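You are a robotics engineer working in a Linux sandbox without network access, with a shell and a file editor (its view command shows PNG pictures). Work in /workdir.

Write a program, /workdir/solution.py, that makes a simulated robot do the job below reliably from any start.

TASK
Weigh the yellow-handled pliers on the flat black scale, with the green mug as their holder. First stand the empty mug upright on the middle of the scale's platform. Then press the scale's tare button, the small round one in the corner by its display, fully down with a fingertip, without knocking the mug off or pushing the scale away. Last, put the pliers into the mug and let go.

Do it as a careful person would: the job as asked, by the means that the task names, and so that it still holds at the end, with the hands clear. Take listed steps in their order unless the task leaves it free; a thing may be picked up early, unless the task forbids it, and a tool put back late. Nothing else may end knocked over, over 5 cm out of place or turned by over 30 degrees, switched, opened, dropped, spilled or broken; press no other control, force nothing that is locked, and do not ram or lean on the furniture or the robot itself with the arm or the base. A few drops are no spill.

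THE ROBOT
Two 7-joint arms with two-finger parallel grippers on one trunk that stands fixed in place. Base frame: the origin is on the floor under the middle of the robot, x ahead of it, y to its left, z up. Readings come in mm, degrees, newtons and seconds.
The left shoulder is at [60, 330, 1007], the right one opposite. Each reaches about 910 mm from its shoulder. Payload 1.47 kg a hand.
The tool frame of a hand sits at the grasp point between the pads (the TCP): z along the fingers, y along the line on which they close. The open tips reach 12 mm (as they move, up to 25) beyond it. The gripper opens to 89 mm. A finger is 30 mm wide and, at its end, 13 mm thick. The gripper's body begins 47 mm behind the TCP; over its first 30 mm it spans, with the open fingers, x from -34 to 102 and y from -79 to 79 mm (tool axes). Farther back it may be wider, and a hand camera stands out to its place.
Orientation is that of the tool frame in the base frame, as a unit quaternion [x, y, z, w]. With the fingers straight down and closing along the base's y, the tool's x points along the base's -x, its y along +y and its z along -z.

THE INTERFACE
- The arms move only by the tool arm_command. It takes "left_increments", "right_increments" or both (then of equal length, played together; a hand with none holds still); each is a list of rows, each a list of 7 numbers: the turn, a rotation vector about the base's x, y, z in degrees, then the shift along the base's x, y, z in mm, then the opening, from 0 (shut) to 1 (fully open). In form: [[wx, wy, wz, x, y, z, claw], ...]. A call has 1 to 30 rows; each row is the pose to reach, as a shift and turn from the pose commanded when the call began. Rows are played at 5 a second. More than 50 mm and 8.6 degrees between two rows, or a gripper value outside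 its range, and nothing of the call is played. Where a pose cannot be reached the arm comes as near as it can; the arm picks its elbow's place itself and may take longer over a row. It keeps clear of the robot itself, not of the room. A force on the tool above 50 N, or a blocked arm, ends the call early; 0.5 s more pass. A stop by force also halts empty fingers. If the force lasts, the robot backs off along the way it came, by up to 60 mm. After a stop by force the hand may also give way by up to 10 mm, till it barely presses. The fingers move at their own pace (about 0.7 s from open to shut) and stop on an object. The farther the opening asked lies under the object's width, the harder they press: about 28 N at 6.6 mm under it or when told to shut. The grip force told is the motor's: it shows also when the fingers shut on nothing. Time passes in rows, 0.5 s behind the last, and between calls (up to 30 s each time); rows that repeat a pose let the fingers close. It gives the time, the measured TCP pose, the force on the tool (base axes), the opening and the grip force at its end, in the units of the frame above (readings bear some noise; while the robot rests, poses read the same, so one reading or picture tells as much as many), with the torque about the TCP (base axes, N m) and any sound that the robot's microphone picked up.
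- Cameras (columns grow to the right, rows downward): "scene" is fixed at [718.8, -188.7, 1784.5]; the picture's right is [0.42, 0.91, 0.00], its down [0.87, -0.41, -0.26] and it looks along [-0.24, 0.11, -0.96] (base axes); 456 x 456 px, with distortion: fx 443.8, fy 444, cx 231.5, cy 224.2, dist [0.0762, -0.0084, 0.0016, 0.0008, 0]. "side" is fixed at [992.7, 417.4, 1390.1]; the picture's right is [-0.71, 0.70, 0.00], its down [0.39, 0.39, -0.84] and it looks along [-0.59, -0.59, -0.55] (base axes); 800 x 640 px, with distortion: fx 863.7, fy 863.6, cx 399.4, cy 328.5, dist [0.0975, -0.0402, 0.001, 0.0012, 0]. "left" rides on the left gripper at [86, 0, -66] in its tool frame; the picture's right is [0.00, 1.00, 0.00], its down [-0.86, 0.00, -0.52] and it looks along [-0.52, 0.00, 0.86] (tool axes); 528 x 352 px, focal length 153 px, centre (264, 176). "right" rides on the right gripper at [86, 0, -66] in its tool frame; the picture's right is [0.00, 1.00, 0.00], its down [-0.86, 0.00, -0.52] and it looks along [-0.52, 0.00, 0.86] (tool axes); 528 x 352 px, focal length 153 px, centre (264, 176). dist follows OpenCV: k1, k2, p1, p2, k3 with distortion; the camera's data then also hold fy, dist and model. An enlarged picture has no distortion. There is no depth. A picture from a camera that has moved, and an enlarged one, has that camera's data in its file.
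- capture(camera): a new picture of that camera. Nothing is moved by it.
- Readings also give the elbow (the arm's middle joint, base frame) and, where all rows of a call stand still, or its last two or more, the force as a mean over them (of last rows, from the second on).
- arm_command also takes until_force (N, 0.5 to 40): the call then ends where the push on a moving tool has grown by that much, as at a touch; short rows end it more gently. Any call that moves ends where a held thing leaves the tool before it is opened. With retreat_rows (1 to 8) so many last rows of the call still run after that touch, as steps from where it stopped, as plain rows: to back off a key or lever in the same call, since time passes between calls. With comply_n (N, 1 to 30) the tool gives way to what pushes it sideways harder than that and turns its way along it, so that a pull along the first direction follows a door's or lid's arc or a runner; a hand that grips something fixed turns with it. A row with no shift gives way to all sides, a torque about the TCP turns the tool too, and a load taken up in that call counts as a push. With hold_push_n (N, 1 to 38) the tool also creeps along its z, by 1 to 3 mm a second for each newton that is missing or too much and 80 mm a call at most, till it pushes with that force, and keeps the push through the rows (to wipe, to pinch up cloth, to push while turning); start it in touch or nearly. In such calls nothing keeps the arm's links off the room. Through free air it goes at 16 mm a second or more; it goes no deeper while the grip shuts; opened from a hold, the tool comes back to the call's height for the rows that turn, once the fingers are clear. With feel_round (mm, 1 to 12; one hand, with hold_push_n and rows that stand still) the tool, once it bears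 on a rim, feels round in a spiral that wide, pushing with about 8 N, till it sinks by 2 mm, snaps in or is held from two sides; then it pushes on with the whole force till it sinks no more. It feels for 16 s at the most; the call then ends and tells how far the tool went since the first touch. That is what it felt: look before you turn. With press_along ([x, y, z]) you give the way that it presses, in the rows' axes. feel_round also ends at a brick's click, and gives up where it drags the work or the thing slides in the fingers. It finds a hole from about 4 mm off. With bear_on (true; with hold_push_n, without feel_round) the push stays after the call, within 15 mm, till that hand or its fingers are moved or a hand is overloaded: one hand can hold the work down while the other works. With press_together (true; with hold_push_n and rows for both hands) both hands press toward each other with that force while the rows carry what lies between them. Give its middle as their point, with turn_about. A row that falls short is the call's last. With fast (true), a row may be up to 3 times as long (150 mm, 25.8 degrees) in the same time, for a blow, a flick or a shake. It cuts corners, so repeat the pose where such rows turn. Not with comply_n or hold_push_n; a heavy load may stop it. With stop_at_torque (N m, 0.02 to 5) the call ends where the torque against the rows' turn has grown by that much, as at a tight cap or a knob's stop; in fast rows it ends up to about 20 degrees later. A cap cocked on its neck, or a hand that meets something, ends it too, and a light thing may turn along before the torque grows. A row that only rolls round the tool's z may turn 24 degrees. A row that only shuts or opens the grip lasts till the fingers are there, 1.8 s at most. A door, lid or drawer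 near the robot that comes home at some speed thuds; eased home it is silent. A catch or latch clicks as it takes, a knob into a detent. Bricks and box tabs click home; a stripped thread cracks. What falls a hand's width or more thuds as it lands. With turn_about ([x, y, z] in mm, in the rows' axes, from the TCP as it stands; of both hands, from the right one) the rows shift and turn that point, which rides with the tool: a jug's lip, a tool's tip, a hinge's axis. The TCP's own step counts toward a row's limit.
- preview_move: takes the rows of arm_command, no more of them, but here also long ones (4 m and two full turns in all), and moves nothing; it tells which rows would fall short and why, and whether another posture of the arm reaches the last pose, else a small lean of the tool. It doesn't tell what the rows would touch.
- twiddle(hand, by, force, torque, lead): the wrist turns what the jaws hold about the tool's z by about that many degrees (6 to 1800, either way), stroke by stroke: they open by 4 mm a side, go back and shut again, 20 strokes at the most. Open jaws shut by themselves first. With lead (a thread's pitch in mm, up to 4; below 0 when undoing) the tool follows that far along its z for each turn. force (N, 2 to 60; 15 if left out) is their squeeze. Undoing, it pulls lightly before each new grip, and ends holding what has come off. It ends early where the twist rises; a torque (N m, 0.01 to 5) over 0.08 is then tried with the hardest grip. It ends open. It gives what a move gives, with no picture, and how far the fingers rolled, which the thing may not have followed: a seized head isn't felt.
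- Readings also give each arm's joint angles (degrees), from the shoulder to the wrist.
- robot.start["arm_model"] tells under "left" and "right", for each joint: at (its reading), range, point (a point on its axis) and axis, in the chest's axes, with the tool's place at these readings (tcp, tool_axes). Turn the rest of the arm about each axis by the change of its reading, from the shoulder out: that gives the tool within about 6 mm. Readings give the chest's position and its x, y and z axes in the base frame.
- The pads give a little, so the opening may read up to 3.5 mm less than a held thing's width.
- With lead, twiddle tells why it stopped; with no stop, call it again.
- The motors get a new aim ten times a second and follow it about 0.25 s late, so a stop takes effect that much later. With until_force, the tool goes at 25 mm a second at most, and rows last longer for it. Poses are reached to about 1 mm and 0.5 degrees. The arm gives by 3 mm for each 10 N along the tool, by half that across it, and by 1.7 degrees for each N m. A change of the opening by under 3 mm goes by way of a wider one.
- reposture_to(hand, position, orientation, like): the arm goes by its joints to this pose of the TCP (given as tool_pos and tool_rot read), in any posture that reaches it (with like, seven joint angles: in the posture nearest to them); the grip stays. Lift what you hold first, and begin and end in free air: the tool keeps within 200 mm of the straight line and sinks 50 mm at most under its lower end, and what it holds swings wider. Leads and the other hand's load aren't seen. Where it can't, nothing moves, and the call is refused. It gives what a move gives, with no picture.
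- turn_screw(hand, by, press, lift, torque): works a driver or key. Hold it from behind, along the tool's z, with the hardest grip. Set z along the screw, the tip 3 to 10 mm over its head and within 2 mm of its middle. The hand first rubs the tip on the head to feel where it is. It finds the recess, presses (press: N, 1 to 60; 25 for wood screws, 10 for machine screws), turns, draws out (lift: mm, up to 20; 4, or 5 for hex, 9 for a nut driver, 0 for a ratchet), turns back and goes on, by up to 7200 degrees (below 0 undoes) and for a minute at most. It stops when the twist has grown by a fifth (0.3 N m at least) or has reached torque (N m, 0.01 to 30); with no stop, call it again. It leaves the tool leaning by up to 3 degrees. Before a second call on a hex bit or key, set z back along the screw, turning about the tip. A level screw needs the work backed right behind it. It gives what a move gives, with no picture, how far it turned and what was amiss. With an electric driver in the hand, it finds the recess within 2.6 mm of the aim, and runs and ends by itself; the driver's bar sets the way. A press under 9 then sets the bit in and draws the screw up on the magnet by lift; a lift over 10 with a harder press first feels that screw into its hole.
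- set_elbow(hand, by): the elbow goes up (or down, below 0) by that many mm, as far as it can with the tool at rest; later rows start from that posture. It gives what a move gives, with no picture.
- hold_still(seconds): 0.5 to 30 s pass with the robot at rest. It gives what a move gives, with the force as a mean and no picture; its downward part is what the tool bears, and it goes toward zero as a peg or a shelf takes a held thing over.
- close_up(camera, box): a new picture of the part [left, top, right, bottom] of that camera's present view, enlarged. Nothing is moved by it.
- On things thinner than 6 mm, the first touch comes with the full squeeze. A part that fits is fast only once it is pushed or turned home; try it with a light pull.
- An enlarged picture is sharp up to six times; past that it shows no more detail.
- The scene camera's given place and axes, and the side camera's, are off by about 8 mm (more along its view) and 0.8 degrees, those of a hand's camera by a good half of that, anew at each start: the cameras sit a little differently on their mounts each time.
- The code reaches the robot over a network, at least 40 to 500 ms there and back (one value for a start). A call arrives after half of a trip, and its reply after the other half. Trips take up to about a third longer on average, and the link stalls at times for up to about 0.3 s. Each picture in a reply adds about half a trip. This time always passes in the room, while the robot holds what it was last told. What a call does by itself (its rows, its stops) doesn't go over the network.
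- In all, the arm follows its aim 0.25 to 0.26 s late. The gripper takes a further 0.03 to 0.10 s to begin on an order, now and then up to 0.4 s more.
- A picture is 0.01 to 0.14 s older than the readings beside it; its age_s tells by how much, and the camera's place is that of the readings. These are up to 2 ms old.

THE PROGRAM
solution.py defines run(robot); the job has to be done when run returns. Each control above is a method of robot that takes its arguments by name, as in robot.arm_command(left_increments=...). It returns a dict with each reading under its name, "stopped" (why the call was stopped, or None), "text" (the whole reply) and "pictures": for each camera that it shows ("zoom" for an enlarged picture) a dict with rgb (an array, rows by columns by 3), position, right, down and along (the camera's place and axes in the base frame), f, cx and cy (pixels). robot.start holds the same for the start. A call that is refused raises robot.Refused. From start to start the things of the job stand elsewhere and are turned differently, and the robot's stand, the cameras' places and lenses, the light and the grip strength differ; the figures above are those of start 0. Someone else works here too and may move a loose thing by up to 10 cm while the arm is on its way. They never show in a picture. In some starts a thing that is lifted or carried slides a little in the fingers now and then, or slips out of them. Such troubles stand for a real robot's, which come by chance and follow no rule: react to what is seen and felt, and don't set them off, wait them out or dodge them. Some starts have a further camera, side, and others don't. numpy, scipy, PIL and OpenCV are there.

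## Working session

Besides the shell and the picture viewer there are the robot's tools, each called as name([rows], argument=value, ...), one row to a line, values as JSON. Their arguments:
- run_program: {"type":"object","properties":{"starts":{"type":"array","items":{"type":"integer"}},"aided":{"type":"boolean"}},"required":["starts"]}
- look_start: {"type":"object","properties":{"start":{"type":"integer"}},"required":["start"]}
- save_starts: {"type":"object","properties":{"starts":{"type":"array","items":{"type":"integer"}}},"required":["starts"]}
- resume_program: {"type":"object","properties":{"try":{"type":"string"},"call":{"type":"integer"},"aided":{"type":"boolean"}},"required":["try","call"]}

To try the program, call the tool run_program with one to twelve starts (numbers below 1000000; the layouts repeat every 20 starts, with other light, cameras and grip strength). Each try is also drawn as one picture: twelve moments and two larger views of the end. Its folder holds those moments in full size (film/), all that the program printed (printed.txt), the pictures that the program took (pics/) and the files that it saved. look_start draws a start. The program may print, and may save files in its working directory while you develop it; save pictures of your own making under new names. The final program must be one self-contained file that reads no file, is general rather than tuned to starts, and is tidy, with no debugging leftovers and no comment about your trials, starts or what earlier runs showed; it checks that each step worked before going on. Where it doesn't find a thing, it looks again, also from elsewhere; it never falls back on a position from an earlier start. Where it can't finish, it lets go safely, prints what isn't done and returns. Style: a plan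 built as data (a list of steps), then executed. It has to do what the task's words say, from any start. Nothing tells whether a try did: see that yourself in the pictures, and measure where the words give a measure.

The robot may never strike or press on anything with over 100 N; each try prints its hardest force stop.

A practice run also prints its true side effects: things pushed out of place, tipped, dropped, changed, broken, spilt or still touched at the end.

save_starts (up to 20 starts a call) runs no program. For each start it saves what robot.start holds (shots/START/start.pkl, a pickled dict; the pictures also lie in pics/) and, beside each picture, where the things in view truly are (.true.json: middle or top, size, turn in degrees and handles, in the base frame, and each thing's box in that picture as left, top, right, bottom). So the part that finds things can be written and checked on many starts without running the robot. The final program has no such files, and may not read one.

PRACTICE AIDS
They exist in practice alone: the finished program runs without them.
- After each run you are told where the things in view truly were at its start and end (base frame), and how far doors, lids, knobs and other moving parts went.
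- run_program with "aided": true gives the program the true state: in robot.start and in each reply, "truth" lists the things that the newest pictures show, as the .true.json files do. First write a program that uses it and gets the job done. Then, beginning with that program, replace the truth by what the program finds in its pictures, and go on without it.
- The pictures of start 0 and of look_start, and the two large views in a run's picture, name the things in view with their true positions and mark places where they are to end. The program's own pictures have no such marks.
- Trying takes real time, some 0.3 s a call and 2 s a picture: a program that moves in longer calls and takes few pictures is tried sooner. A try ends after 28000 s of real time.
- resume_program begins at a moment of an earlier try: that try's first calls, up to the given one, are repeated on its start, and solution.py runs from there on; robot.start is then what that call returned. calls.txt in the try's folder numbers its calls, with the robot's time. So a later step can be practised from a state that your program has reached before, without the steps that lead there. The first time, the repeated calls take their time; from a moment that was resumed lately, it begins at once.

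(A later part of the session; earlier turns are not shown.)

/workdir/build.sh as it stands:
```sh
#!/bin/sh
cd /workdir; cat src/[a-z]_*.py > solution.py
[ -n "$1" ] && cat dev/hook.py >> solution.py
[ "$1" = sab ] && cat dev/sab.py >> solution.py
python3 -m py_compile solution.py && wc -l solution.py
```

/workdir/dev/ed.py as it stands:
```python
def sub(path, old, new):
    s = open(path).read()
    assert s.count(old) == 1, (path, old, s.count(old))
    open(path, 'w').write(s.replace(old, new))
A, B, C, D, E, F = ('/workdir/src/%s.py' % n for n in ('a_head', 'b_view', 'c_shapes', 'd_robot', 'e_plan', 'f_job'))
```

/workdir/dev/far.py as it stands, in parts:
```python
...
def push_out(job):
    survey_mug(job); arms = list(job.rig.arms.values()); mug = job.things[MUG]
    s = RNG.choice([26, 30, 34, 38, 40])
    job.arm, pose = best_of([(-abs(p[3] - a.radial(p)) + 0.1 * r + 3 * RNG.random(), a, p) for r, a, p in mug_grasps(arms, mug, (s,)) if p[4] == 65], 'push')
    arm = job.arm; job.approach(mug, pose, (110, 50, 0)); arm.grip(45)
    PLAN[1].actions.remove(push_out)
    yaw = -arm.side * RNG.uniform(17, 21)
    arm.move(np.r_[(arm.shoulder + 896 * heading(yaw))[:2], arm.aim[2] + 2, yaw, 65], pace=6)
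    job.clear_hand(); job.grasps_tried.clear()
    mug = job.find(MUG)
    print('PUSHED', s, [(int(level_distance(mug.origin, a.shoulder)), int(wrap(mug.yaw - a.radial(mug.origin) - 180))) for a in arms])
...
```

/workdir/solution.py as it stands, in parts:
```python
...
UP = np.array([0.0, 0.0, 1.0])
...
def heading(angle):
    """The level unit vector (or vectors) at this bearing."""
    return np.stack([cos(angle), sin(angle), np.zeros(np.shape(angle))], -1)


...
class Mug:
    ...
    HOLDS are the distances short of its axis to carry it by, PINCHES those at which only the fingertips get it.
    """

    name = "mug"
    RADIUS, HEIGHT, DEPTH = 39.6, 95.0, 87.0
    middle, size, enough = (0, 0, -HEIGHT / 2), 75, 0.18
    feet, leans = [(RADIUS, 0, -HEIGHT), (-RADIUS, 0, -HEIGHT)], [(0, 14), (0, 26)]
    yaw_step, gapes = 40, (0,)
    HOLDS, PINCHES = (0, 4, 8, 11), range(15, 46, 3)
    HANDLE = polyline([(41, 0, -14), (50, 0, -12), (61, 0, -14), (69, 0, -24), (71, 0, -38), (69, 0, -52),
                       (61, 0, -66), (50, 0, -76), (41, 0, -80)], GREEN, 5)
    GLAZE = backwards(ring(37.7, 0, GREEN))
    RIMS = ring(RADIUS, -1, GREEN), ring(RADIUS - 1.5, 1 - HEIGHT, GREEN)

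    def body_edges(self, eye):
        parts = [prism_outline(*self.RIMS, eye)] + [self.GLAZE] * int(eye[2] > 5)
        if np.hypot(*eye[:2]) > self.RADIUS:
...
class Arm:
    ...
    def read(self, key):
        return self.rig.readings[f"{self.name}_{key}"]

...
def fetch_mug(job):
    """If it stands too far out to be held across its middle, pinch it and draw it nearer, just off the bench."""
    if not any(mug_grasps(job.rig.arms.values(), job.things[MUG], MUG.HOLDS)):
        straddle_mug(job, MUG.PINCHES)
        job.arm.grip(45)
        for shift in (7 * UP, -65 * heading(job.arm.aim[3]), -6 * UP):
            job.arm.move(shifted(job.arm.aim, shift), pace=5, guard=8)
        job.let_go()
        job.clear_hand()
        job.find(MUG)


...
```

run_program(starts=[9,22,32,34,36], aided=true)

```text
start 9: the program ran to its end; ended at 142 s after 88 calls; force stops 0; side effects: none; picture: runs/032_start9/film.png
truly, at the start (base frame, mm): mug middle [847.0, 86.0, 847.0], turned -159.0 degrees; kitchen scale pan top [580.0, 168.0, 818.0], turned 0.0 degrees; kitchen scale tare button middle [635.0, 64.0, 819.0], slid to -0.0 (shut 0.0, open 2.0); pliers middle [570.0, -260.0, 808.0], turned 0.0 degrees; duct tape roll middle [532.0, -74.0, 825.0], turned -52.0 degrees; pliers handle middle [581.0, -284.0, 809.0], turned to 0.0 degrees (shut 0.0, open 28.0); roller wheel middle [559.0, -338.0, 816.0], turned to -0.2 degrees (shut 0.0, open 360.0); kitchen scale middle [580.0, 150.0, 809.0], turned 0.0 degrees
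truly, at the end (base frame, mm): mug middle [943.0, -26.0, 847.0], turned -149.0 degrees; kitchen scale pan top [580.0, 168.0, 818.0], turned 0.0 degrees; kitchen scale tare button middle [635.0, 64.0, 819.0], slid to -0.0 (shut 0.0, open 2.0); pliers middle [570.0, -260.0, 808.0], turned 0.0 degrees; roller wheel middle [559.0, -338.0, 816.0], turned to -0.2 degrees (shut 0.0, open 360.0); seam roller middle [520.0, -401.0, 812.0], turned -122.0 degrees; pliers handle middle [581.0, -284.0, 809.0], turned to 0.0 degrees (shut 0.0, open 28.0); tape release button middle [596.0, -481.0, 817.0], slid to -0.0 (shut 0.0, open 3.0); tape measure middle [573.0, -508.0, 817.0], turned -21.0 degrees; measuring tape middle [611.0, -551.0, 817.0], slid to 44.0 (shut 0.0, open 50.0); tape strip middle [699.0, -360.0, 800.0], turned -85.0 degrees; kitchen scale middle [580.0, 150.0, 809.0], turned 0.0 degrees; pencil middle [325.0, -555.0, 804.0], turned -98.0 degrees; duct tape roll middle [532.0, -74.0, 825.0], turned -52.0 degrees; measuring tape middle [657.0, -569.0, 817.0], slid to 50.0 (shut 0.0, open 50.0); eraser middle [375.0, -630.0, 806.0], turned -65.0 degrees
truly, parts that move: kitchen scale tare button slides from 0 (shut) to 2 (open) mm: -0 at the start, -0 to -0 on the way, -0 at the end; pliers handle turns from 0 (shut) to 28 (open) degrees: 0 at the start, 0 to 0 on the way, 0 at the end; roller wheel turns from 0 (shut) to 360 (open) degrees: -0.2 at the start, -0.2 to -0.2 on the way, -0.2 at the end; tape release button slides from 0 (shut) to 3 (open) mm: -0 at the start, -0 to -0 on the way, -0 at the end; measuring tape slides from 0 (shut) to 50 (open) mm: 44 at the start, 44 to 50 on the way, 50 at the end
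PUSHED 38 [(964, 51), (952, 11)]
stand the mug on the middle of the platform: the arms have no way to grip the mug
stand the mug on the middle of the platform: the arms have no way to grip the mug
stand the mug on the middle of the platform: the arms have no way to grip the mug
stand the mug on the middle of the platform: the arms have no way to grip the mug
Not done: stand the mug on the middle of the platform
t=69 pics=69 real=275

start 22: the program ran to its end; ended at 145 s after 91 calls; force stops 0; side effects: none; picture: runs/032_start22/film.png
truly, at the start (base frame, mm): mug middle [853.0, 26.0, 847.0], turned 88.0 degrees; kitchen scale pan top [580.0, 118.0, 818.0], turned 0.0 degrees; kitchen scale tare button middle [635.0, 14.0, 819.0], slid to -0.0 (shut 0.0, open 2.0); pliers middle [594.0, -247.0, 808.0], turned 8.0 degrees; kitchen scale middle [580.0, 100.0, 809.0], turned 0.0 degrees; duct tape roll middle [532.0, -124.0, 825.0], turned -52.0 degrees
truly, at the end (base frame, mm): mug middle [962.0, 42.0, 847.0], turned 95.0 degrees; kitchen scale pan top [580.0, 118.0, 818.0], turned 0.0 degrees; kitchen scale tare button middle [635.0, 14.0, 819.0], slid to -0.0 (shut 0.0, open 2.0); pliers middle [594.0, -247.0, 808.0], turned 8.0 degrees; roller wheel middle [558.0, -389.0, 816.0], turned to -0.2 degrees (shut 0.0, open 360.0); seam roller middle [519.0, -451.0, 812.0], turned -122.0 degrees; pliers handle middle [607.0, -270.0, 809.0], turned to 0.0 degrees (shut 0.0, open 28.0); tape release button middle [596.0, -532.0, 817.0], slid to -0.0 (shut 0.0, open 3.0); duct tape roll middle [532.0, -124.0, 825.0], turned -52.0 degrees; tape measure middle [573.0, -559.0, 817.0], turned -21.0 degrees; tape strip middle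 [699.0, -410.0, 800.0], turned -86.0 degrees; measuring tape middle [610.0, -601.0, 817.0], slid to 44.0 (shut 0.0, open 50.0); kitchen scale middle [580.0, 100.0, 809.0], turned 0.0 degrees; pencil middle [325.0, -605.0, 804.0], turned -98.0 degrees; measuring tape middle [657.0, -619.0, 817.0], slid to 50.0 (shut 0.0, open 50.0)
truly, parts that move: kitchen scale tare button slides from 0 (shut) to 2 (open) mm: -0 at the start, -0 to -0 on the way, -0 at the end; pliers handle turns from 0 (shut) to 28 (open) degrees: 0 at the start, 0 to 0 on the way, 0 at the end; roller wheel turns from 0 (shut) to 360 (open) degrees: -0.2 at the start, -0.2 to -0.2 on the way, -0.2 at the end; tape release button slides from 0 (shut) to 3 (open) mm: -0 at the start, -0 to -0 on the way, -0 at the end; measuring tape slides from 0 (shut) to 50 (open) mm: 44 at the start, 44 to 50 on the way, 50 at the end
stand the mug on the middle of the platform: the mug can't be seen at the expected place
stand the mug on the middle of the platform: the arms have no way to push
stand the mug on the middle of the platform: the arms have no way to push
PUSHED 40 [(954, -65), (969, -105)]
stand the mug on the middle of the platform: the arms have no way to grip the mug
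Not done: stand the mug on the middle of the platform
t=125 pics=66 real=263

start 32: the program ran to its end; ended at 161 s after 116 calls; force stops 0; side effects: none; picture: runs/032_start32/film.png
truly, at the start (base frame, mm): mug middle [857.0, 35.0, 847.0], turned 132.0 degrees; kitchen scale pan top [580.0, 118.0, 818.0], turned 0.0 degrees; kitchen scale tare button middle [635.0, 14.0, 819.0], slid to -0.0 (shut 0.0, open 2.0); pliers middle [581.0, -253.0, 808.0], turned 10.0 degrees; duct tape roll middle [532.0, -124.0, 825.0], turned -52.0 degrees; kitchen scale middle [580.0, 100.0, 809.0], turned 0.0 degrees
truly, at the end (base frame, mm): mug middle [948.0, 23.0, 847.0], turned 141.0 degrees; kitchen scale pan top [580.0, 118.0, 818.0], turned 0.0 degrees; kitchen scale tare button middle [635.0, 14.0, 819.0], slid to -0.0 (shut 0.0, open 2.0); pliers middle [581.0, -253.0, 808.0], turned 10.0 degrees; roller wheel middle [558.0, -389.0, 816.0], turned to -0.2 degrees (shut 0.0, open 360.0); seam roller middle [519.0, -451.0, 812.0], turned -122.0 degrees; pliers handle middle [595.0, -275.0, 809.0], turned to 0.0 degrees (shut 0.0, open 28.0); tape release button middle [596.0, -532.0, 817.0], slid to -0.0 (shut 0.0, open 3.0); tape measure middle [573.0, -559.0, 817.0], turned -21.0 degrees; duct tape roll middle [532.0, -124.0, 825.0], turned -52.0 degrees; tape strip middle [699.0, -410.0, 800.0], turned -86.0 degrees; kitchen scale middle [580.0, 100.0, 809.0], turned 0.0 degrees; measuring tape middle [610.0, -601.0, 817.0], slid to 44.0 (shut 0.0, open 50.0); pencil middle [325.0, -605.0, 804.0], turned -98.0 degrees; measuring tape middle [657.0, -619.0, 817.0], slid to 50.0 (shut 0.0, open 50.0)
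truly, parts that move: kitchen scale tare button slides from 0 (shut) to 2 (open) mm: -0 at the start, -0 to -0 on the way, -0 at the end; pliers handle turns from 0 (shut) to 28 (open) degrees: 0 at the start, 0 to 0 on the way, 0 at the end; roller wheel turns from 0 (shut) to 360 (open) degrees: -0.2 at the start, -0.2 to -0.2 on the way, -0.2 at the end; tape release button slides from 0 (shut) to 3 (open) mm: -0 at the start, -0 to -0 on the way, -0 at the end; measuring tape slides from 0 (shut) to 50 (open) mm: 44 at the start, 44 to 50 on the way, 50 at the end
stand the mug on the middle of the platform: the mug can't be seen at the expected place
PUSHED 38 [(942, -23), (956, -64)]
  tilt 0 [948.0, 23.0, 847.0] [-0.2, -0.2, -0.1] 44.9
  tilt 0 [948.0, 23.0, 847.0] [-0.2, 0.1, 0.0] 44.9
  tilt 0 [948.0, 23.0, 847.0] [0.2, 0.3, 1.3] 44.9
BEFORE RELEASE [948.0, 23.0, 847.0] tilt 0 [0.33, -0.01, -0.2]
stand the mug on the middle of the platform: the arms have no way to grip the mug
stand the mug on the middle of the platform: the arms have no way to grip the mug
stand the mug on the middle of the platform: the arms have no way to grip the mug
Not done: stand the mug on the middle of the platform
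t=123 pics=76 real=314

start 34: the program ran to its end; ended at 181 s after 122 calls; force stops 0; side effects: none; picture: runs/032_start34/film.png
truly, at the start (base frame, mm): mug middle [868.0, -53.0, 847.0], turned -177.0 degrees; kitchen scale pan top [580.0, 68.0, 818.0], turned 0.0 degrees; kitchen scale tare button middle [635.0, -36.0, 819.0], slid to -0.0 (shut 0.0, open 2.0); pliers middle [581.0, -313.0, 808.0], turned -165.0 degrees; duct tape roll middle [532.0, -174.0, 825.0], turned -52.0 degrees; pliers handle middle [565.0, -293.0, 809.0], turned to 0.0 degrees (shut 0.0, open 28.0)
truly, at the end (base frame, mm): mug middle [958.0, -49.0, 847.0], turned 180.0 degrees; kitchen scale pan top [580.0, 68.0, 818.0], turned 0.0 degrees; kitchen scale tare button middle [635.0, -36.0, 819.0], slid to -0.0 (shut 0.0, open 2.0); pliers middle [581.0, -313.0, 808.0], turned -165.0 degrees; roller wheel middle [558.0, -439.0, 816.0], turned to -0.2 degrees (shut 0.0, open 360.0); seam roller middle [519.0, -501.0, 812.0], turned -122.0 degrees; pliers handle middle [565.0, -293.0, 809.0], turned to 0.0 degrees (shut 0.0, open 28.0); tape release button middle [596.0, -582.0, 817.0], slid to -0.0 (shut 0.0, open 3.0); duct tape roll middle [532.0, -174.0, 825.0], turned -52.0 degrees; tape measure middle [573.0, -609.0, 817.0], turned -21.0 degrees; tape strip middle [699.0, -460.0, 800.0], turned -86.0 degrees; pencil middle [325.0, -655.0, 804.0], turned -98.0 degrees; kitchen scale middle [580.0, 50.0, 809.0], turned 0.0 degrees; measuring tape middle [657.0, -669.0, 817.0], slid to 50.0 (shut 0.0, open 50.0)
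truly, parts that move: kitchen scale tare button slides from 0 (shut) to 2 (open) mm: -0 at the start, -0 to -0 on the way, -0 at the end; pliers handle turns from 0 (shut) to 28 (open) degrees: 0 at the start, 0 to 0 on the way, 0 at the end; roller wheel turns from 0 (shut) to 360 (open) degrees: -0.2 at the start, -0.2 to -0.2 on the way, -0.2 at the end; tape release button slides from 0 (shut) to 3 (open) mm: -0 at the start, -0 to -0 on the way, -0 at the end; measuring tape slides from 0 (shut) to 50 (open) mm: 50 at the start, 44 to 50 on the way, 50 at the end
stand the mug on the middle of the platform: the mug can't be seen at the expected place
PUSHED 38 [(977, 16), (940, -23)]
  tilt 0 [958.0, -49.0, 847.0] [0.7, -0.7, 0.7] 44.1
  tilt 0 [958.0, -49.0, 847.0] [0.2, 0.1, -0.8] 44.1
  tilt 0 [958.0, -49.0, 847.0] [-0.6, -1.1, 0.8] 44.1
BEFORE RELEASE [958.0, -49.0, 847.0] tilt 0 [-0.01, -0.2, -0.23]
stand the mug on the middle of the platform: the arms have no way to grip the mug
stand the mug on the middle of the platform: the arms have no way to grip the mug
stand the mug on the middle of the platform: the arms have no way to grip the mug
Not done: stand the mug on the middle of the platform
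t=142 pics=82 real=305

start 36: the program ran to its end; ended at 149 s after 112 calls; force stops 0; side effects: none; picture: runs/032_start36/film.png
truly, at the start (base frame, mm): mug middle [841.0, -52.0, 847.0], turned -85.0 degrees; kitchen scale pan top [580.0, 68.0, 818.0], turned 0.0 degrees; kitchen scale tare button middle [635.0, -36.0, 819.0], slid to -0.0 (shut 0.0, open 2.0); pliers middle [615.0, -352.0, 808.0], turned -14.0 degrees; duct tape roll middle [532.0, -174.0, 825.0], turned -52.0 degrees; kitchen scale middle [580.0, 50.0, 809.0], turned 0.0 degrees
truly, at the end (base frame, mm): mug middle [574.0, 52.0, 865.0], turned -113.0 degrees; kitchen scale pan top [580.0, 68.0, 818.0], turned 0.0 degrees; kitchen scale tare button middle [635.0, -36.0, 819.0], slid to -0.0 (shut 0.0, open 2.0); pliers middle [615.0, -352.0, 808.0], turned -14.0 degrees; roller wheel middle [558.0, -439.0, 816.0], turned to -0.2 degrees (shut 0.0, open 360.0); seam roller middle [519.0, -501.0, 812.0], turned -122.0 degrees; pliers handle middle [619.0, -378.0, 809.0], turned to 0.0 degrees (shut 0.0, open 28.0); duct tape roll middle [532.0, -174.0, 825.0], turned -52.0 degrees; tape release button middle [596.0, -582.0, 817.0], slid to -0.0 (shut 0.0, open 3.0); tape measure middle [573.0, -609.0, 817.0], turned -21.0 degrees; tape strip middle [699.0, -460.0, 800.0], turned -86.0 degrees; kitchen scale middle [580.0, 50.0, 809.0], turned 0.0 degrees; pencil middle [325.0, -655.0, 804.0], turned -98.0 degrees; measuring tape middle [657.0, -669.0, 817.0], slid to 50.0 (shut 0.0, open 50.0)
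truly, parts that move: kitchen scale tare button slides from 0 (shut) to 2 (open) mm: -0 at the start, -0 to -0 on the way, -0 at the end; pliers handle turns from 0 (shut) to 28 (open) degrees: 0 at the start, 0 to 0 on the way, 0 at the end; roller wheel turns from 0 (shut) to 360 (open) degrees: -0.2 at the start, -0.2 to -0.2 on the way, -0.2 at the end; tape release button slides from 0 (shut) to 3 (open) mm: -0 at the start, -0 to -0 on the way, -0 at the end; measuring tape slides from 0 (shut) to 50 (open) mm: 44 at the start, 44 to 50 on the way, 50 at the end
PUSHED 38 [(943, 75), (919, 34)]
  tilt 0 [921.0, -48.0, 854.0] [0.2, 0.4, -2.9] 77.2
  tilt 0 [867.0, -83.0, 854.0] [0.1, 0.3, -2.4] 77.2
  tilt 0 [867.0, -83.0, 848.0] [0.1, 0.3, -3.1] 77.2
BEFORE RELEASE [867.0, -84.0, 849.0] tilt 0 [0.02, 0.09, -2.66]
Done.
t=148 pics=61 real=275
```

```bash
cd /workdir; python3 - <<'EOF'
exec(open('/workdir/dev/ed.py').read())
sub(C, "range(15, 46, 3)", "range(15, 40, 3)")
sub(F, "-65 * heading(job.arm.aim[3]), -6 * UP)", "-65 * heading(job.arm.aim[3]), -8 * UP)")
sub('/workdir/dev/far.py', "[26, 30, 34, 38, 40]", "[27, 30, 33]")
EOF
./build.sh dev; cat dev/far.py >> solution.py; python3 -m py_compile solution.py
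```

```text
1446 solution.py
```

run_program(starts=[9,52,54,42], aided=true)

```text
start 9: the program ran to its end; ended at 140 s after 89 calls; force stops 0; side effects: none; picture: runs/033_start9/film.png
truly, at the start (base frame, mm): mug middle [847.0, 86.0, 847.0], turned -159.0 degrees; kitchen scale pan top [580.0, 168.0, 818.0], turned 0.0 degrees; kitchen scale tare button middle [635.0, 64.0, 819.0], slid to -0.0 (shut 0.0, open 2.0); pliers middle [570.0, -260.0, 808.0], turned 0.0 degrees; duct tape roll middle [532.0, -74.0, 825.0], turned -52.0 degrees; pliers handle middle [581.0, -284.0, 809.0], turned to 0.0 degrees (shut 0.0, open 28.0); roller wheel middle [559.0, -338.0, 816.0], turned to -0.2 degrees (shut 0.0, open 360.0); kitchen scale middle [580.0, 150.0, 809.0], turned 0.0 degrees
truly, at the end (base frame, mm): mug middle [936.0, 43.0, 847.0], turned -175.0 degrees; kitchen scale pan top [580.0, 168.0, 818.0], turned 0.0 degrees; kitchen scale tare button middle [635.0, 64.0, 819.0], slid to -0.0 (shut 0.0, open 2.0); pliers middle [570.0, -260.0, 808.0], turned 0.0 degrees; roller wheel middle [559.0, -338.0, 816.0], turned to -0.2 degrees (shut 0.0, open 360.0); seam roller middle [520.0, -401.0, 812.0], turned -122.0 degrees; pliers handle middle [581.0, -284.0, 809.0], turned to 0.0 degrees (shut 0.0, open 28.0); tape release button middle [596.0, -481.0, 817.0], slid to -0.0 (shut 0.0, open 3.0); tape measure middle [573.0, -508.0, 817.0], turned -21.0 degrees; measuring tape middle [611.0, -551.0, 817.0], slid to 44.0 (shut 0.0, open 50.0); tape strip middle [699.0, -360.0, 800.0], turned -85.0 degrees; kitchen scale middle [580.0, 150.0, 809.0], turned 0.0 degrees; pencil middle [325.0, -555.0, 804.0], turned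 -98.0 degrees; duct tape roll middle [532.0, -74.0, 825.0], turned -52.0 degrees; measuring tape middle [657.0, -569.0, 817.0], slid to 50.0 (shut 0.0, open 50.0); eraser middle [375.0, -630.0, 806.0], turned -65.0 degrees
truly, parts that move: kitchen scale tare button slides from 0 (shut) to 2 (open) mm: -0 at the start, -0 to -0 on the way, -0 at the end; pliers handle turns from 0 (shut) to 28 (open) degrees: 0 at the start, 0 to 0 on the way, 0 at the end; roller wheel turns from 0 (shut) to 360 (open) degrees: -0.2 at the start, -0.2 to -0.2 on the way, -0.2 at the end; tape release button slides from 0 (shut) to 3 (open) mm: -0 at the start, -0 to -0 on the way, -0 at the end; measuring tape slides from 0 (shut) to 50 (open) mm: 44 at the start, 44 to 50 on the way, 50 at the end
stand the mug on the middle of the platform: the mug can't be seen at the expected place
PUSHED 33 [(940, 22), (970, -18)]
stand the mug on the middle of the platform: the arms have no way to grip the mug
stand the mug on the middle of the platform: the arms have no way to grip the mug
stand the mug on the middle of the platform: the arms have no way to grip the mug
Not done: stand the mug on the middle of the platform
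t=92 pics=65 real=222

start 52: the program ran to its end; ended at 136 s after 106 calls; force stops 0; side effects: none; picture: runs/033_start52/film.png
truly, at the start (base frame, mm): mug middle [857.0, 35.0, 847.0], turned 132.0 degrees; kitchen scale pan top [580.0, 118.0, 818.0], turned 0.0 degrees; kitchen scale tare button middle [635.0, 14.0, 819.0], slid to -0.0 (shut 0.0, open 2.0); pliers middle [581.0, -253.0, 808.0], turned 10.0 degrees; duct tape roll middle [532.0, -124.0, 825.0], turned -52.0 degrees
truly, at the end (base frame, mm): mug middle [569.0, 127.0, 865.0], turned 127.0 degrees; kitchen scale pan top [580.0, 118.0, 818.0], turned 0.0 degrees; kitchen scale tare button middle [635.0, 14.0, 819.0], slid to -0.0 (shut 0.0, open 2.0); pliers middle [581.0, -253.0, 808.0], turned 10.0 degrees; roller wheel middle [558.0, -389.0, 816.0], turned to -0.2 degrees (shut 0.0, open 360.0); seam roller middle [519.0, -451.0, 812.0], turned -122.0 degrees; pliers handle middle [595.0, -275.0, 809.0], turned to 0.0 degrees (shut 0.0, open 28.0); tape release button middle [596.0, -532.0, 817.0], slid to -0.0 (shut 0.0, open 3.0); tape measure middle [573.0, -559.0, 817.0], turned -21.0 degrees; tape strip middle [699.0, -410.0, 800.0], turned -86.0 degrees; duct tape roll middle [532.0, -124.0, 825.0], turned -52.0 degrees; measuring tape middle [610.0, -601.0, 817.0], slid to 44.0 (shut 0.0, open 50.0); kitchen scale middle [580.0, 100.0, 809.0], turned 0.0 degrees; pencil middle [325.0, -605.0, 804.0], turned -98.0 degrees; measuring tape middle [657.0, -619.0, 817.0], slid to 50.0 (shut 0.0, open 50.0); eraser middle [375.0, -680.0, 806.0], turned -65.0 degrees
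truly, parts that move: kitchen scale tare button slides from 0 (shut) to 2 (open) mm: -0 at the start, -0 to -0 on the way, -0 at the end; pliers handle turns from 0 (shut) to 28 (open) degrees: 0 at the start, 0 to 0 on the way, 0 at the end; roller wheel turns from 0 (shut) to 360 (open) degrees: -0.2 at the start, -0.2 to -0.2 on the way, -0.2 at the end; tape release button slides from 0 (shut) to 3 (open) mm: -0 at the start, -0 to -0 on the way, -0 at the end; measuring tape slides from 0 (shut) to 50 (open) mm: 44 at the start, 44 to 50 on the way, 50 at the end
PUSHED 30 [(925, -19), (933, -61)]
  tilt 0 [916.0, 21.0, 852.0] [0.3, 0.2, -2.4] 76.0
  tilt 0 [857.0, 49.0, 854.0] [0.5, -0.2, -3.0] 76.0
  tilt 0 [858.0, 49.0, 848.0] [-1.1, 0.1, 1.0] 76.0
BEFORE RELEASE [858.0, 49.0, 848.0] tilt 0 [0.28, -0.65, 2.46]
Done.
t=136 pics=55 real=216

start 54: the program ran to its end; ended at 146 s after 106 calls; force stops 0; side effects: none; picture: runs/033_start54/film.png
truly, at the start (base frame, mm): mug middle [868.0, -53.0, 847.0], turned -177.0 degrees; kitchen scale pan top [580.0, 68.0, 818.0], turned 0.0 degrees; kitchen scale tare button middle [635.0, -36.0, 819.0], slid to -0.0 (shut 0.0, open 2.0); pliers middle [581.0, -313.0, 808.0], turned -165.0 degrees; duct tape roll middle [532.0, -174.0, 825.0], turned -52.0 degrees; pliers handle middle [565.0, -293.0, 809.0], turned to 0.0 degrees (shut 0.0, open 28.0); kitchen scale middle [580.0, 50.0, 809.0], turned 0.0 degrees; roller wheel middle [558.0, -439.0, 816.0], turned to -0.2 degrees (shut 0.0, open 360.0)
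truly, at the end (base frame, mm): mug middle [563.0, 61.0, 865.0], turned -160.0 degrees; kitchen scale pan top [580.0, 68.0, 818.0], turned 0.0 degrees; kitchen scale tare button middle [635.0, -36.0, 819.0], slid to -0.0 (shut 0.0, open 2.0); pliers middle [581.0, -313.0, 808.0], turned -165.0 degrees; roller wheel middle [558.0, -439.0, 816.0], turned to -0.2 degrees (shut 0.0, open 360.0); seam roller middle [519.0, -501.0, 812.0], turned -122.0 degrees; pliers handle middle [565.0, -293.0, 809.0], turned to 0.0 degrees (shut 0.0, open 28.0); tape release button middle [596.0, -582.0, 817.0], slid to -0.0 (shut 0.0, open 3.0); duct tape roll middle [532.0, -174.0, 825.0], turned -52.0 degrees; tape measure middle [573.0, -609.0, 817.0], turned -21.0 degrees; tape strip middle [699.0, -460.0, 800.0], turned -86.0 degrees; measuring tape middle [610.0, -651.0, 817.0], slid to 44.0 (shut 0.0, open 50.0); kitchen scale middle [580.0, 50.0, 809.0], turned 0.0 degrees; pencil middle [325.0, -655.0, 804.0], turned -98.0 degrees; measuring tape middle [657.0, -669.0, 817.0], slid to 50.0 (shut 0.0, open 50.0)
truly, parts that move: kitchen scale tare button slides from 0 (shut) to 2 (open) mm: -0 at the start, -0 to -0 on the way, -0 at the end; pliers handle turns from 0 (shut) to 28 (open) degrees: 0 at the start, 0 to 0 on the way, 0 at the end; roller wheel turns from 0 (shut) to 360 (open) degrees: -0.2 at the start, -0.2 to -0.2 on the way, -0.2 at the end; tape release button slides from 0 (shut) to 3 (open) mm: -0 at the start, -0 to -0 on the way, -0 at the end; measuring tape slides from 0 (shut) to 50 (open) mm: 44 at the start, 44 to 50 on the way, 50 at the end
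PUSHED 30 [(960, 24), (925, -16)]
  tilt 0 [925.0, -52.0, 852.0] [0.2, 0.6, -3.2] 76.4
  tilt 0 [863.0, -72.0, 853.0] [-0.3, -0.5, -2.3] 76.4
  tilt 3 [867.0, -72.0, 850.0] [-2.1, -0.6, 1.9] 74.3
BEFORE RELEASE [867.0, -72.0, 850.0] tilt 2 [-1.04, -0.61, 2.69]
Done.
t=144 pics=55 real=229

start 42: the program ran to its end; ended at 142 s after 113 calls; force stops 0; side effects: none; picture: runs/033_start42/film.png
truly, at the start (base frame, mm): mug middle [853.0, 26.0, 847.0], turned 88.0 degrees; kitchen scale pan top [580.0, 118.0, 818.0], turned 0.0 degrees; kitchen scale tare button middle [635.0, 14.0, 819.0], slid to -0.0 (shut 0.0, open 2.0); pliers middle [594.0, -247.0, 808.0], turned 8.0 degrees; duct tape roll middle [532.0, -124.0, 825.0], turned -52.0 degrees; kitchen scale middle [580.0, 100.0, 809.0], turned 0.0 degrees; pliers handle middle [607.0, -270.0, 809.0], turned to 0.0 degrees (shut 0.0, open 28.0); roller wheel middle [558.0, -389.0, 816.0], turned to -0.2 degrees (shut 0.0, open 360.0)
truly, at the end (base frame, mm): mug middle [584.0, 134.0, 865.0], turned 70.0 degrees; kitchen scale pan top [580.0, 118.0, 818.0], turned 0.0 degrees; kitchen scale tare button middle [635.0, 14.0, 819.0], slid to -0.0 (shut 0.0, open 2.0); pliers middle [594.0, -247.0, 808.0], turned 8.0 degrees; roller wheel middle [558.0, -389.0, 816.0], turned to -0.2 degrees (shut 0.0, open 360.0); seam roller middle [519.0, -451.0, 812.0], turned -122.0 degrees; pliers handle middle [607.0, -270.0, 809.0], turned to 0.0 degrees (shut 0.0, open 28.0); tape release button middle [596.0, -532.0, 817.0], slid to -0.0 (shut 0.0, open 3.0); tape measure middle [573.0, -559.0, 817.0], turned -21.0 degrees; duct tape roll middle [532.0, -124.0, 825.0], turned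 -52.0 degrees; tape strip middle [699.0, -410.0, 800.0], turned -86.0 degrees; measuring tape middle [610.0, -601.0, 817.0], slid to 44.0 (shut 0.0, open 50.0); kitchen scale middle [580.0, 100.0, 809.0], turned 0.0 degrees; pencil middle [325.0, -605.0, 804.0], turned -98.0 degrees; measuring tape middle [657.0, -619.0, 817.0], slid to 50.0 (shut 0.0, open 50.0)
truly, parts that move: kitchen scale tare button slides from 0 (shut) to 2 (open) mm: -0 at the start, -0 to -0 on the way, -0 at the end; pliers handle turns from 0 (shut) to 28 (open) degrees: 0 at the start, 0 to 0 on the way, 0 at the end; roller wheel turns from 0 (shut) to 360 (open) degrees: -0.2 at the start, -0.2 to -0.2 on the way, -0.2 at the end; tape release button slides from 0 (shut) to 3 (open) mm: -0 at the start, -0 to -0 on the way, -0 at the end; measuring tape slides from 0 (shut) to 50 (open) mm: 44 at the start, 44 to 50 on the way, 50 at the end
PUSHED 33 [(934, -73), (928, -115)]
  tilt 0 [934.0, 7.0, 853.0] [0.0, 0.2, -2.8] 74.3
  tilt 0 [874.0, -14.0, 854.0] [0.1, 0.5, -1.9] 74.3
  tilt 0 [875.0, -14.0, 848.0] [-1.4, -0.4, 0.3] 74.3
BEFORE RELEASE [875.0, -14.0, 848.0] tilt 0 [-0.31, 0.46, 2.58]
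Done.
t=142 pics=61 real=227
```

```bash
cd /workdir; ls runs | tail -5; diff <(cat dev/src_027/[a-z]_*.py) <(cat src/[a-z]_*.py)
```

```text
032_start9
033_start42
033_start52
033_start54
033_start9
225c225,228
<     """Origin in the middle of the rim, z along the axis, x toward the handle."""
---
>     """Origin in the middle of the rim, z along the axis, x toward the handle.
> 
>     HOLDS are the distances short of its axis to carry it by, PINCHES those at which only the fingertips get it.
>     """
231a235
>     HOLDS, PINCHES = (0, 4, 8, 11), range(15, 40, 3)
694c698
< UPRIGHT_PITCH, PLIERS_LIFT = 78.0, 75.0
---
> OVER_PLATFORM, PLIERS_LIFT, UPRIGHT_PITCH = 30.0, 75.0, 78.0
728,729c732,736
< def mug_grasps(arms, mug):
<     """Rated ways to hold the mug across its body, clear of its handle: (rating, arm, pose)."""
---
> def mug_grasps(arms, mug, places):
>     """Rated ways to grip the mug across its body, clear of its handle: (rating, arm, pose).
> 
>     The hand is never pitched so far that its wrist hangs down among the things on the bench.
>     """
735c742
<         for pitch, depth, short in itertools.product(range(0, 71, 5), (8, 13, 18, 24), (0, 4, 8, 11)):
---
>         for pitch, depth, short in itertools.product(range(0, 66, 5), (8, 13, 18, 24), places):
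744a752,757
> def over_platform(held, scale, yaw):
>     """The pose that holds the mug upright, just over the middle of the platform."""
>     pitch = np.degrees(np.arctan2(held.axes[0, 2], -held.axes[2, 2]))
>     return bringing(held, (0, 0, -MUG.HEIGHT), scale.point(SCALE.PLATFORM) + OVER_PLATFORM * UP, yaw, pitch)
> 
> 
746c759
<     """Rated poses that stand the held mug on the platform, its handle away from the button: (rating, pose)."""
---
>     """Rated poses that hold the mug over the platform, its handle away from the button: (rating, pose)."""
748d760
<     pitch = np.degrees(np.arctan2(held.axes[0, 2], -held.axes[2, 2]))
750c762
<         pose = bringing(held, (0, 0, -MUG.HEIGHT), platform, arm.radial(platform) + swing, pitch)
---
>         pose = over_platform(held, scale, arm.radial(platform) + swing)
1028c1040,1041
<         self.things.pop(self.held.shape, None)
---
>         if self.held:
>             self.things.pop(self.held.shape, None)
1036c1049
<         if self.held and arm.is_gripping:
---
>         if arm.is_gripping:
1039c1052
<         if self.held:
---
>         if self.held or arm.is_gripping:
1052d1064
< OVER_PLATFORM = 30.0
1095,1099c1107,1111
< def pick_mug(job):
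<     """Grip the empty mug and lift it just high enough to pass over the scale; a tare before this is void."""
<     scale = job.things.get(SCALE) or job.find(SCALE)
<     mug = job.find(MUG)
<     if handles_stick_out(mug, job.views):
---
> def survey_mug(job):
>     """Find the scale and the mug, which has to be empty; a tare before this is void."""
>     if SCALE not in job.things:
>         job.find(SCALE)
>     if handles_stick_out(job.find(MUG), job.views):
1102c1114,1119
<     job.arm, pose = job.choose_grasp(mug, mug_grasps(job.rig.arms.values(), mug))
---
> 
> 
> def straddle_mug(job, places):
>     """Bring the open fingers to both sides of the mug, at the best of these places."""
>     mug = job.things[MUG]
>     job.arm, pose = job.choose_grasp(mug, mug_grasps(job.rig.arms.values(), mug, places))
1104d1120
<     job.lift(MUG, 45, pose[2] + scale.origin[2] + OVER_PLATFORM - mug.bottom)
1107,1110c1123,1138
< def over_platform(job):
<     """The pose that holds the mug just over the middle of the platform."""
<     pose, = best_of(mug_placings(job.arm, job.held, job.things[SCALE]), "stand the mug on the scale")
<     return shifted(pose, OVER_PLATFORM * UP)
---
> def fetch_mug(job):
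>     """If it stands too far out to be held across its middle, pinch it and draw it nearer, just off the bench."""
>     if not any(mug_grasps(job.rig.arms.values(), job.things[MUG], MUG.HOLDS)):
>         straddle_mug(job, MUG.PINCHES)
>         job.arm.grip(45)
>         for shift in (7 * UP, -65 * heading(job.arm.aim[3]), -8 * UP):
>             job.arm.move(shifted(job.arm.aim, shift), pace=5, guard=8)
>         job.let_go()
>         job.clear_hand()
>         job.find(MUG)
> 
> 
> def pick_mug(job):
>     """Grip it and lift it just high enough to pass over the scale."""
>     straddle_mug(job, MUG.HOLDS)
>     job.lift(MUG, 45, job.arm.aim[2] + job.things[SCALE].origin[2] + OVER_PLATFORM - job.things[MUG].bottom)
1120c1148
<         pose = over_platform(job)
---
>         pose, = best_of(mug_placings(arm, job.held, job.things[SCALE]), "stand the mug on the scale")
1125,1126c1153,1154
<         job.confirm(job.things[SCALE], CAMERAS, leeway=150)
<         if arm.is_at(over_platform(job)):
---
>         scale = job.confirm(job.things[SCALE], CAMERAS, leeway=150)
>         if arm.is_at(over_platform(job.held, scale, pose[3])):
1280c1308,1309
<     Step("stand the mug on the middle of the platform", [pick_mug, carry_mug, place_mug], mug_stands, tries=8),
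---
>     Step("stand the mug on the middle of the platform",
>          [survey_mug, fetch_mug, pick_mug, carry_mug, place_mug], mug_stands, tries=8),
```

```bash
cd /workdir; ./build.sh; mkdir -p dev/src_034; cp src/*.py dev/src_034/; md5sum solution.py; awk 'length>120' solution.py | wc -l; grep -n -i -E "truth|open\(|pickle|DEV" solution.py; python3 -m pyflakes solution.py 2>&1 | head
```

```text
1343 solution.py
6b83faf7a8660e9472d69227fa7a7085  solution.py
0
python3.13: No module named pyflakes
```

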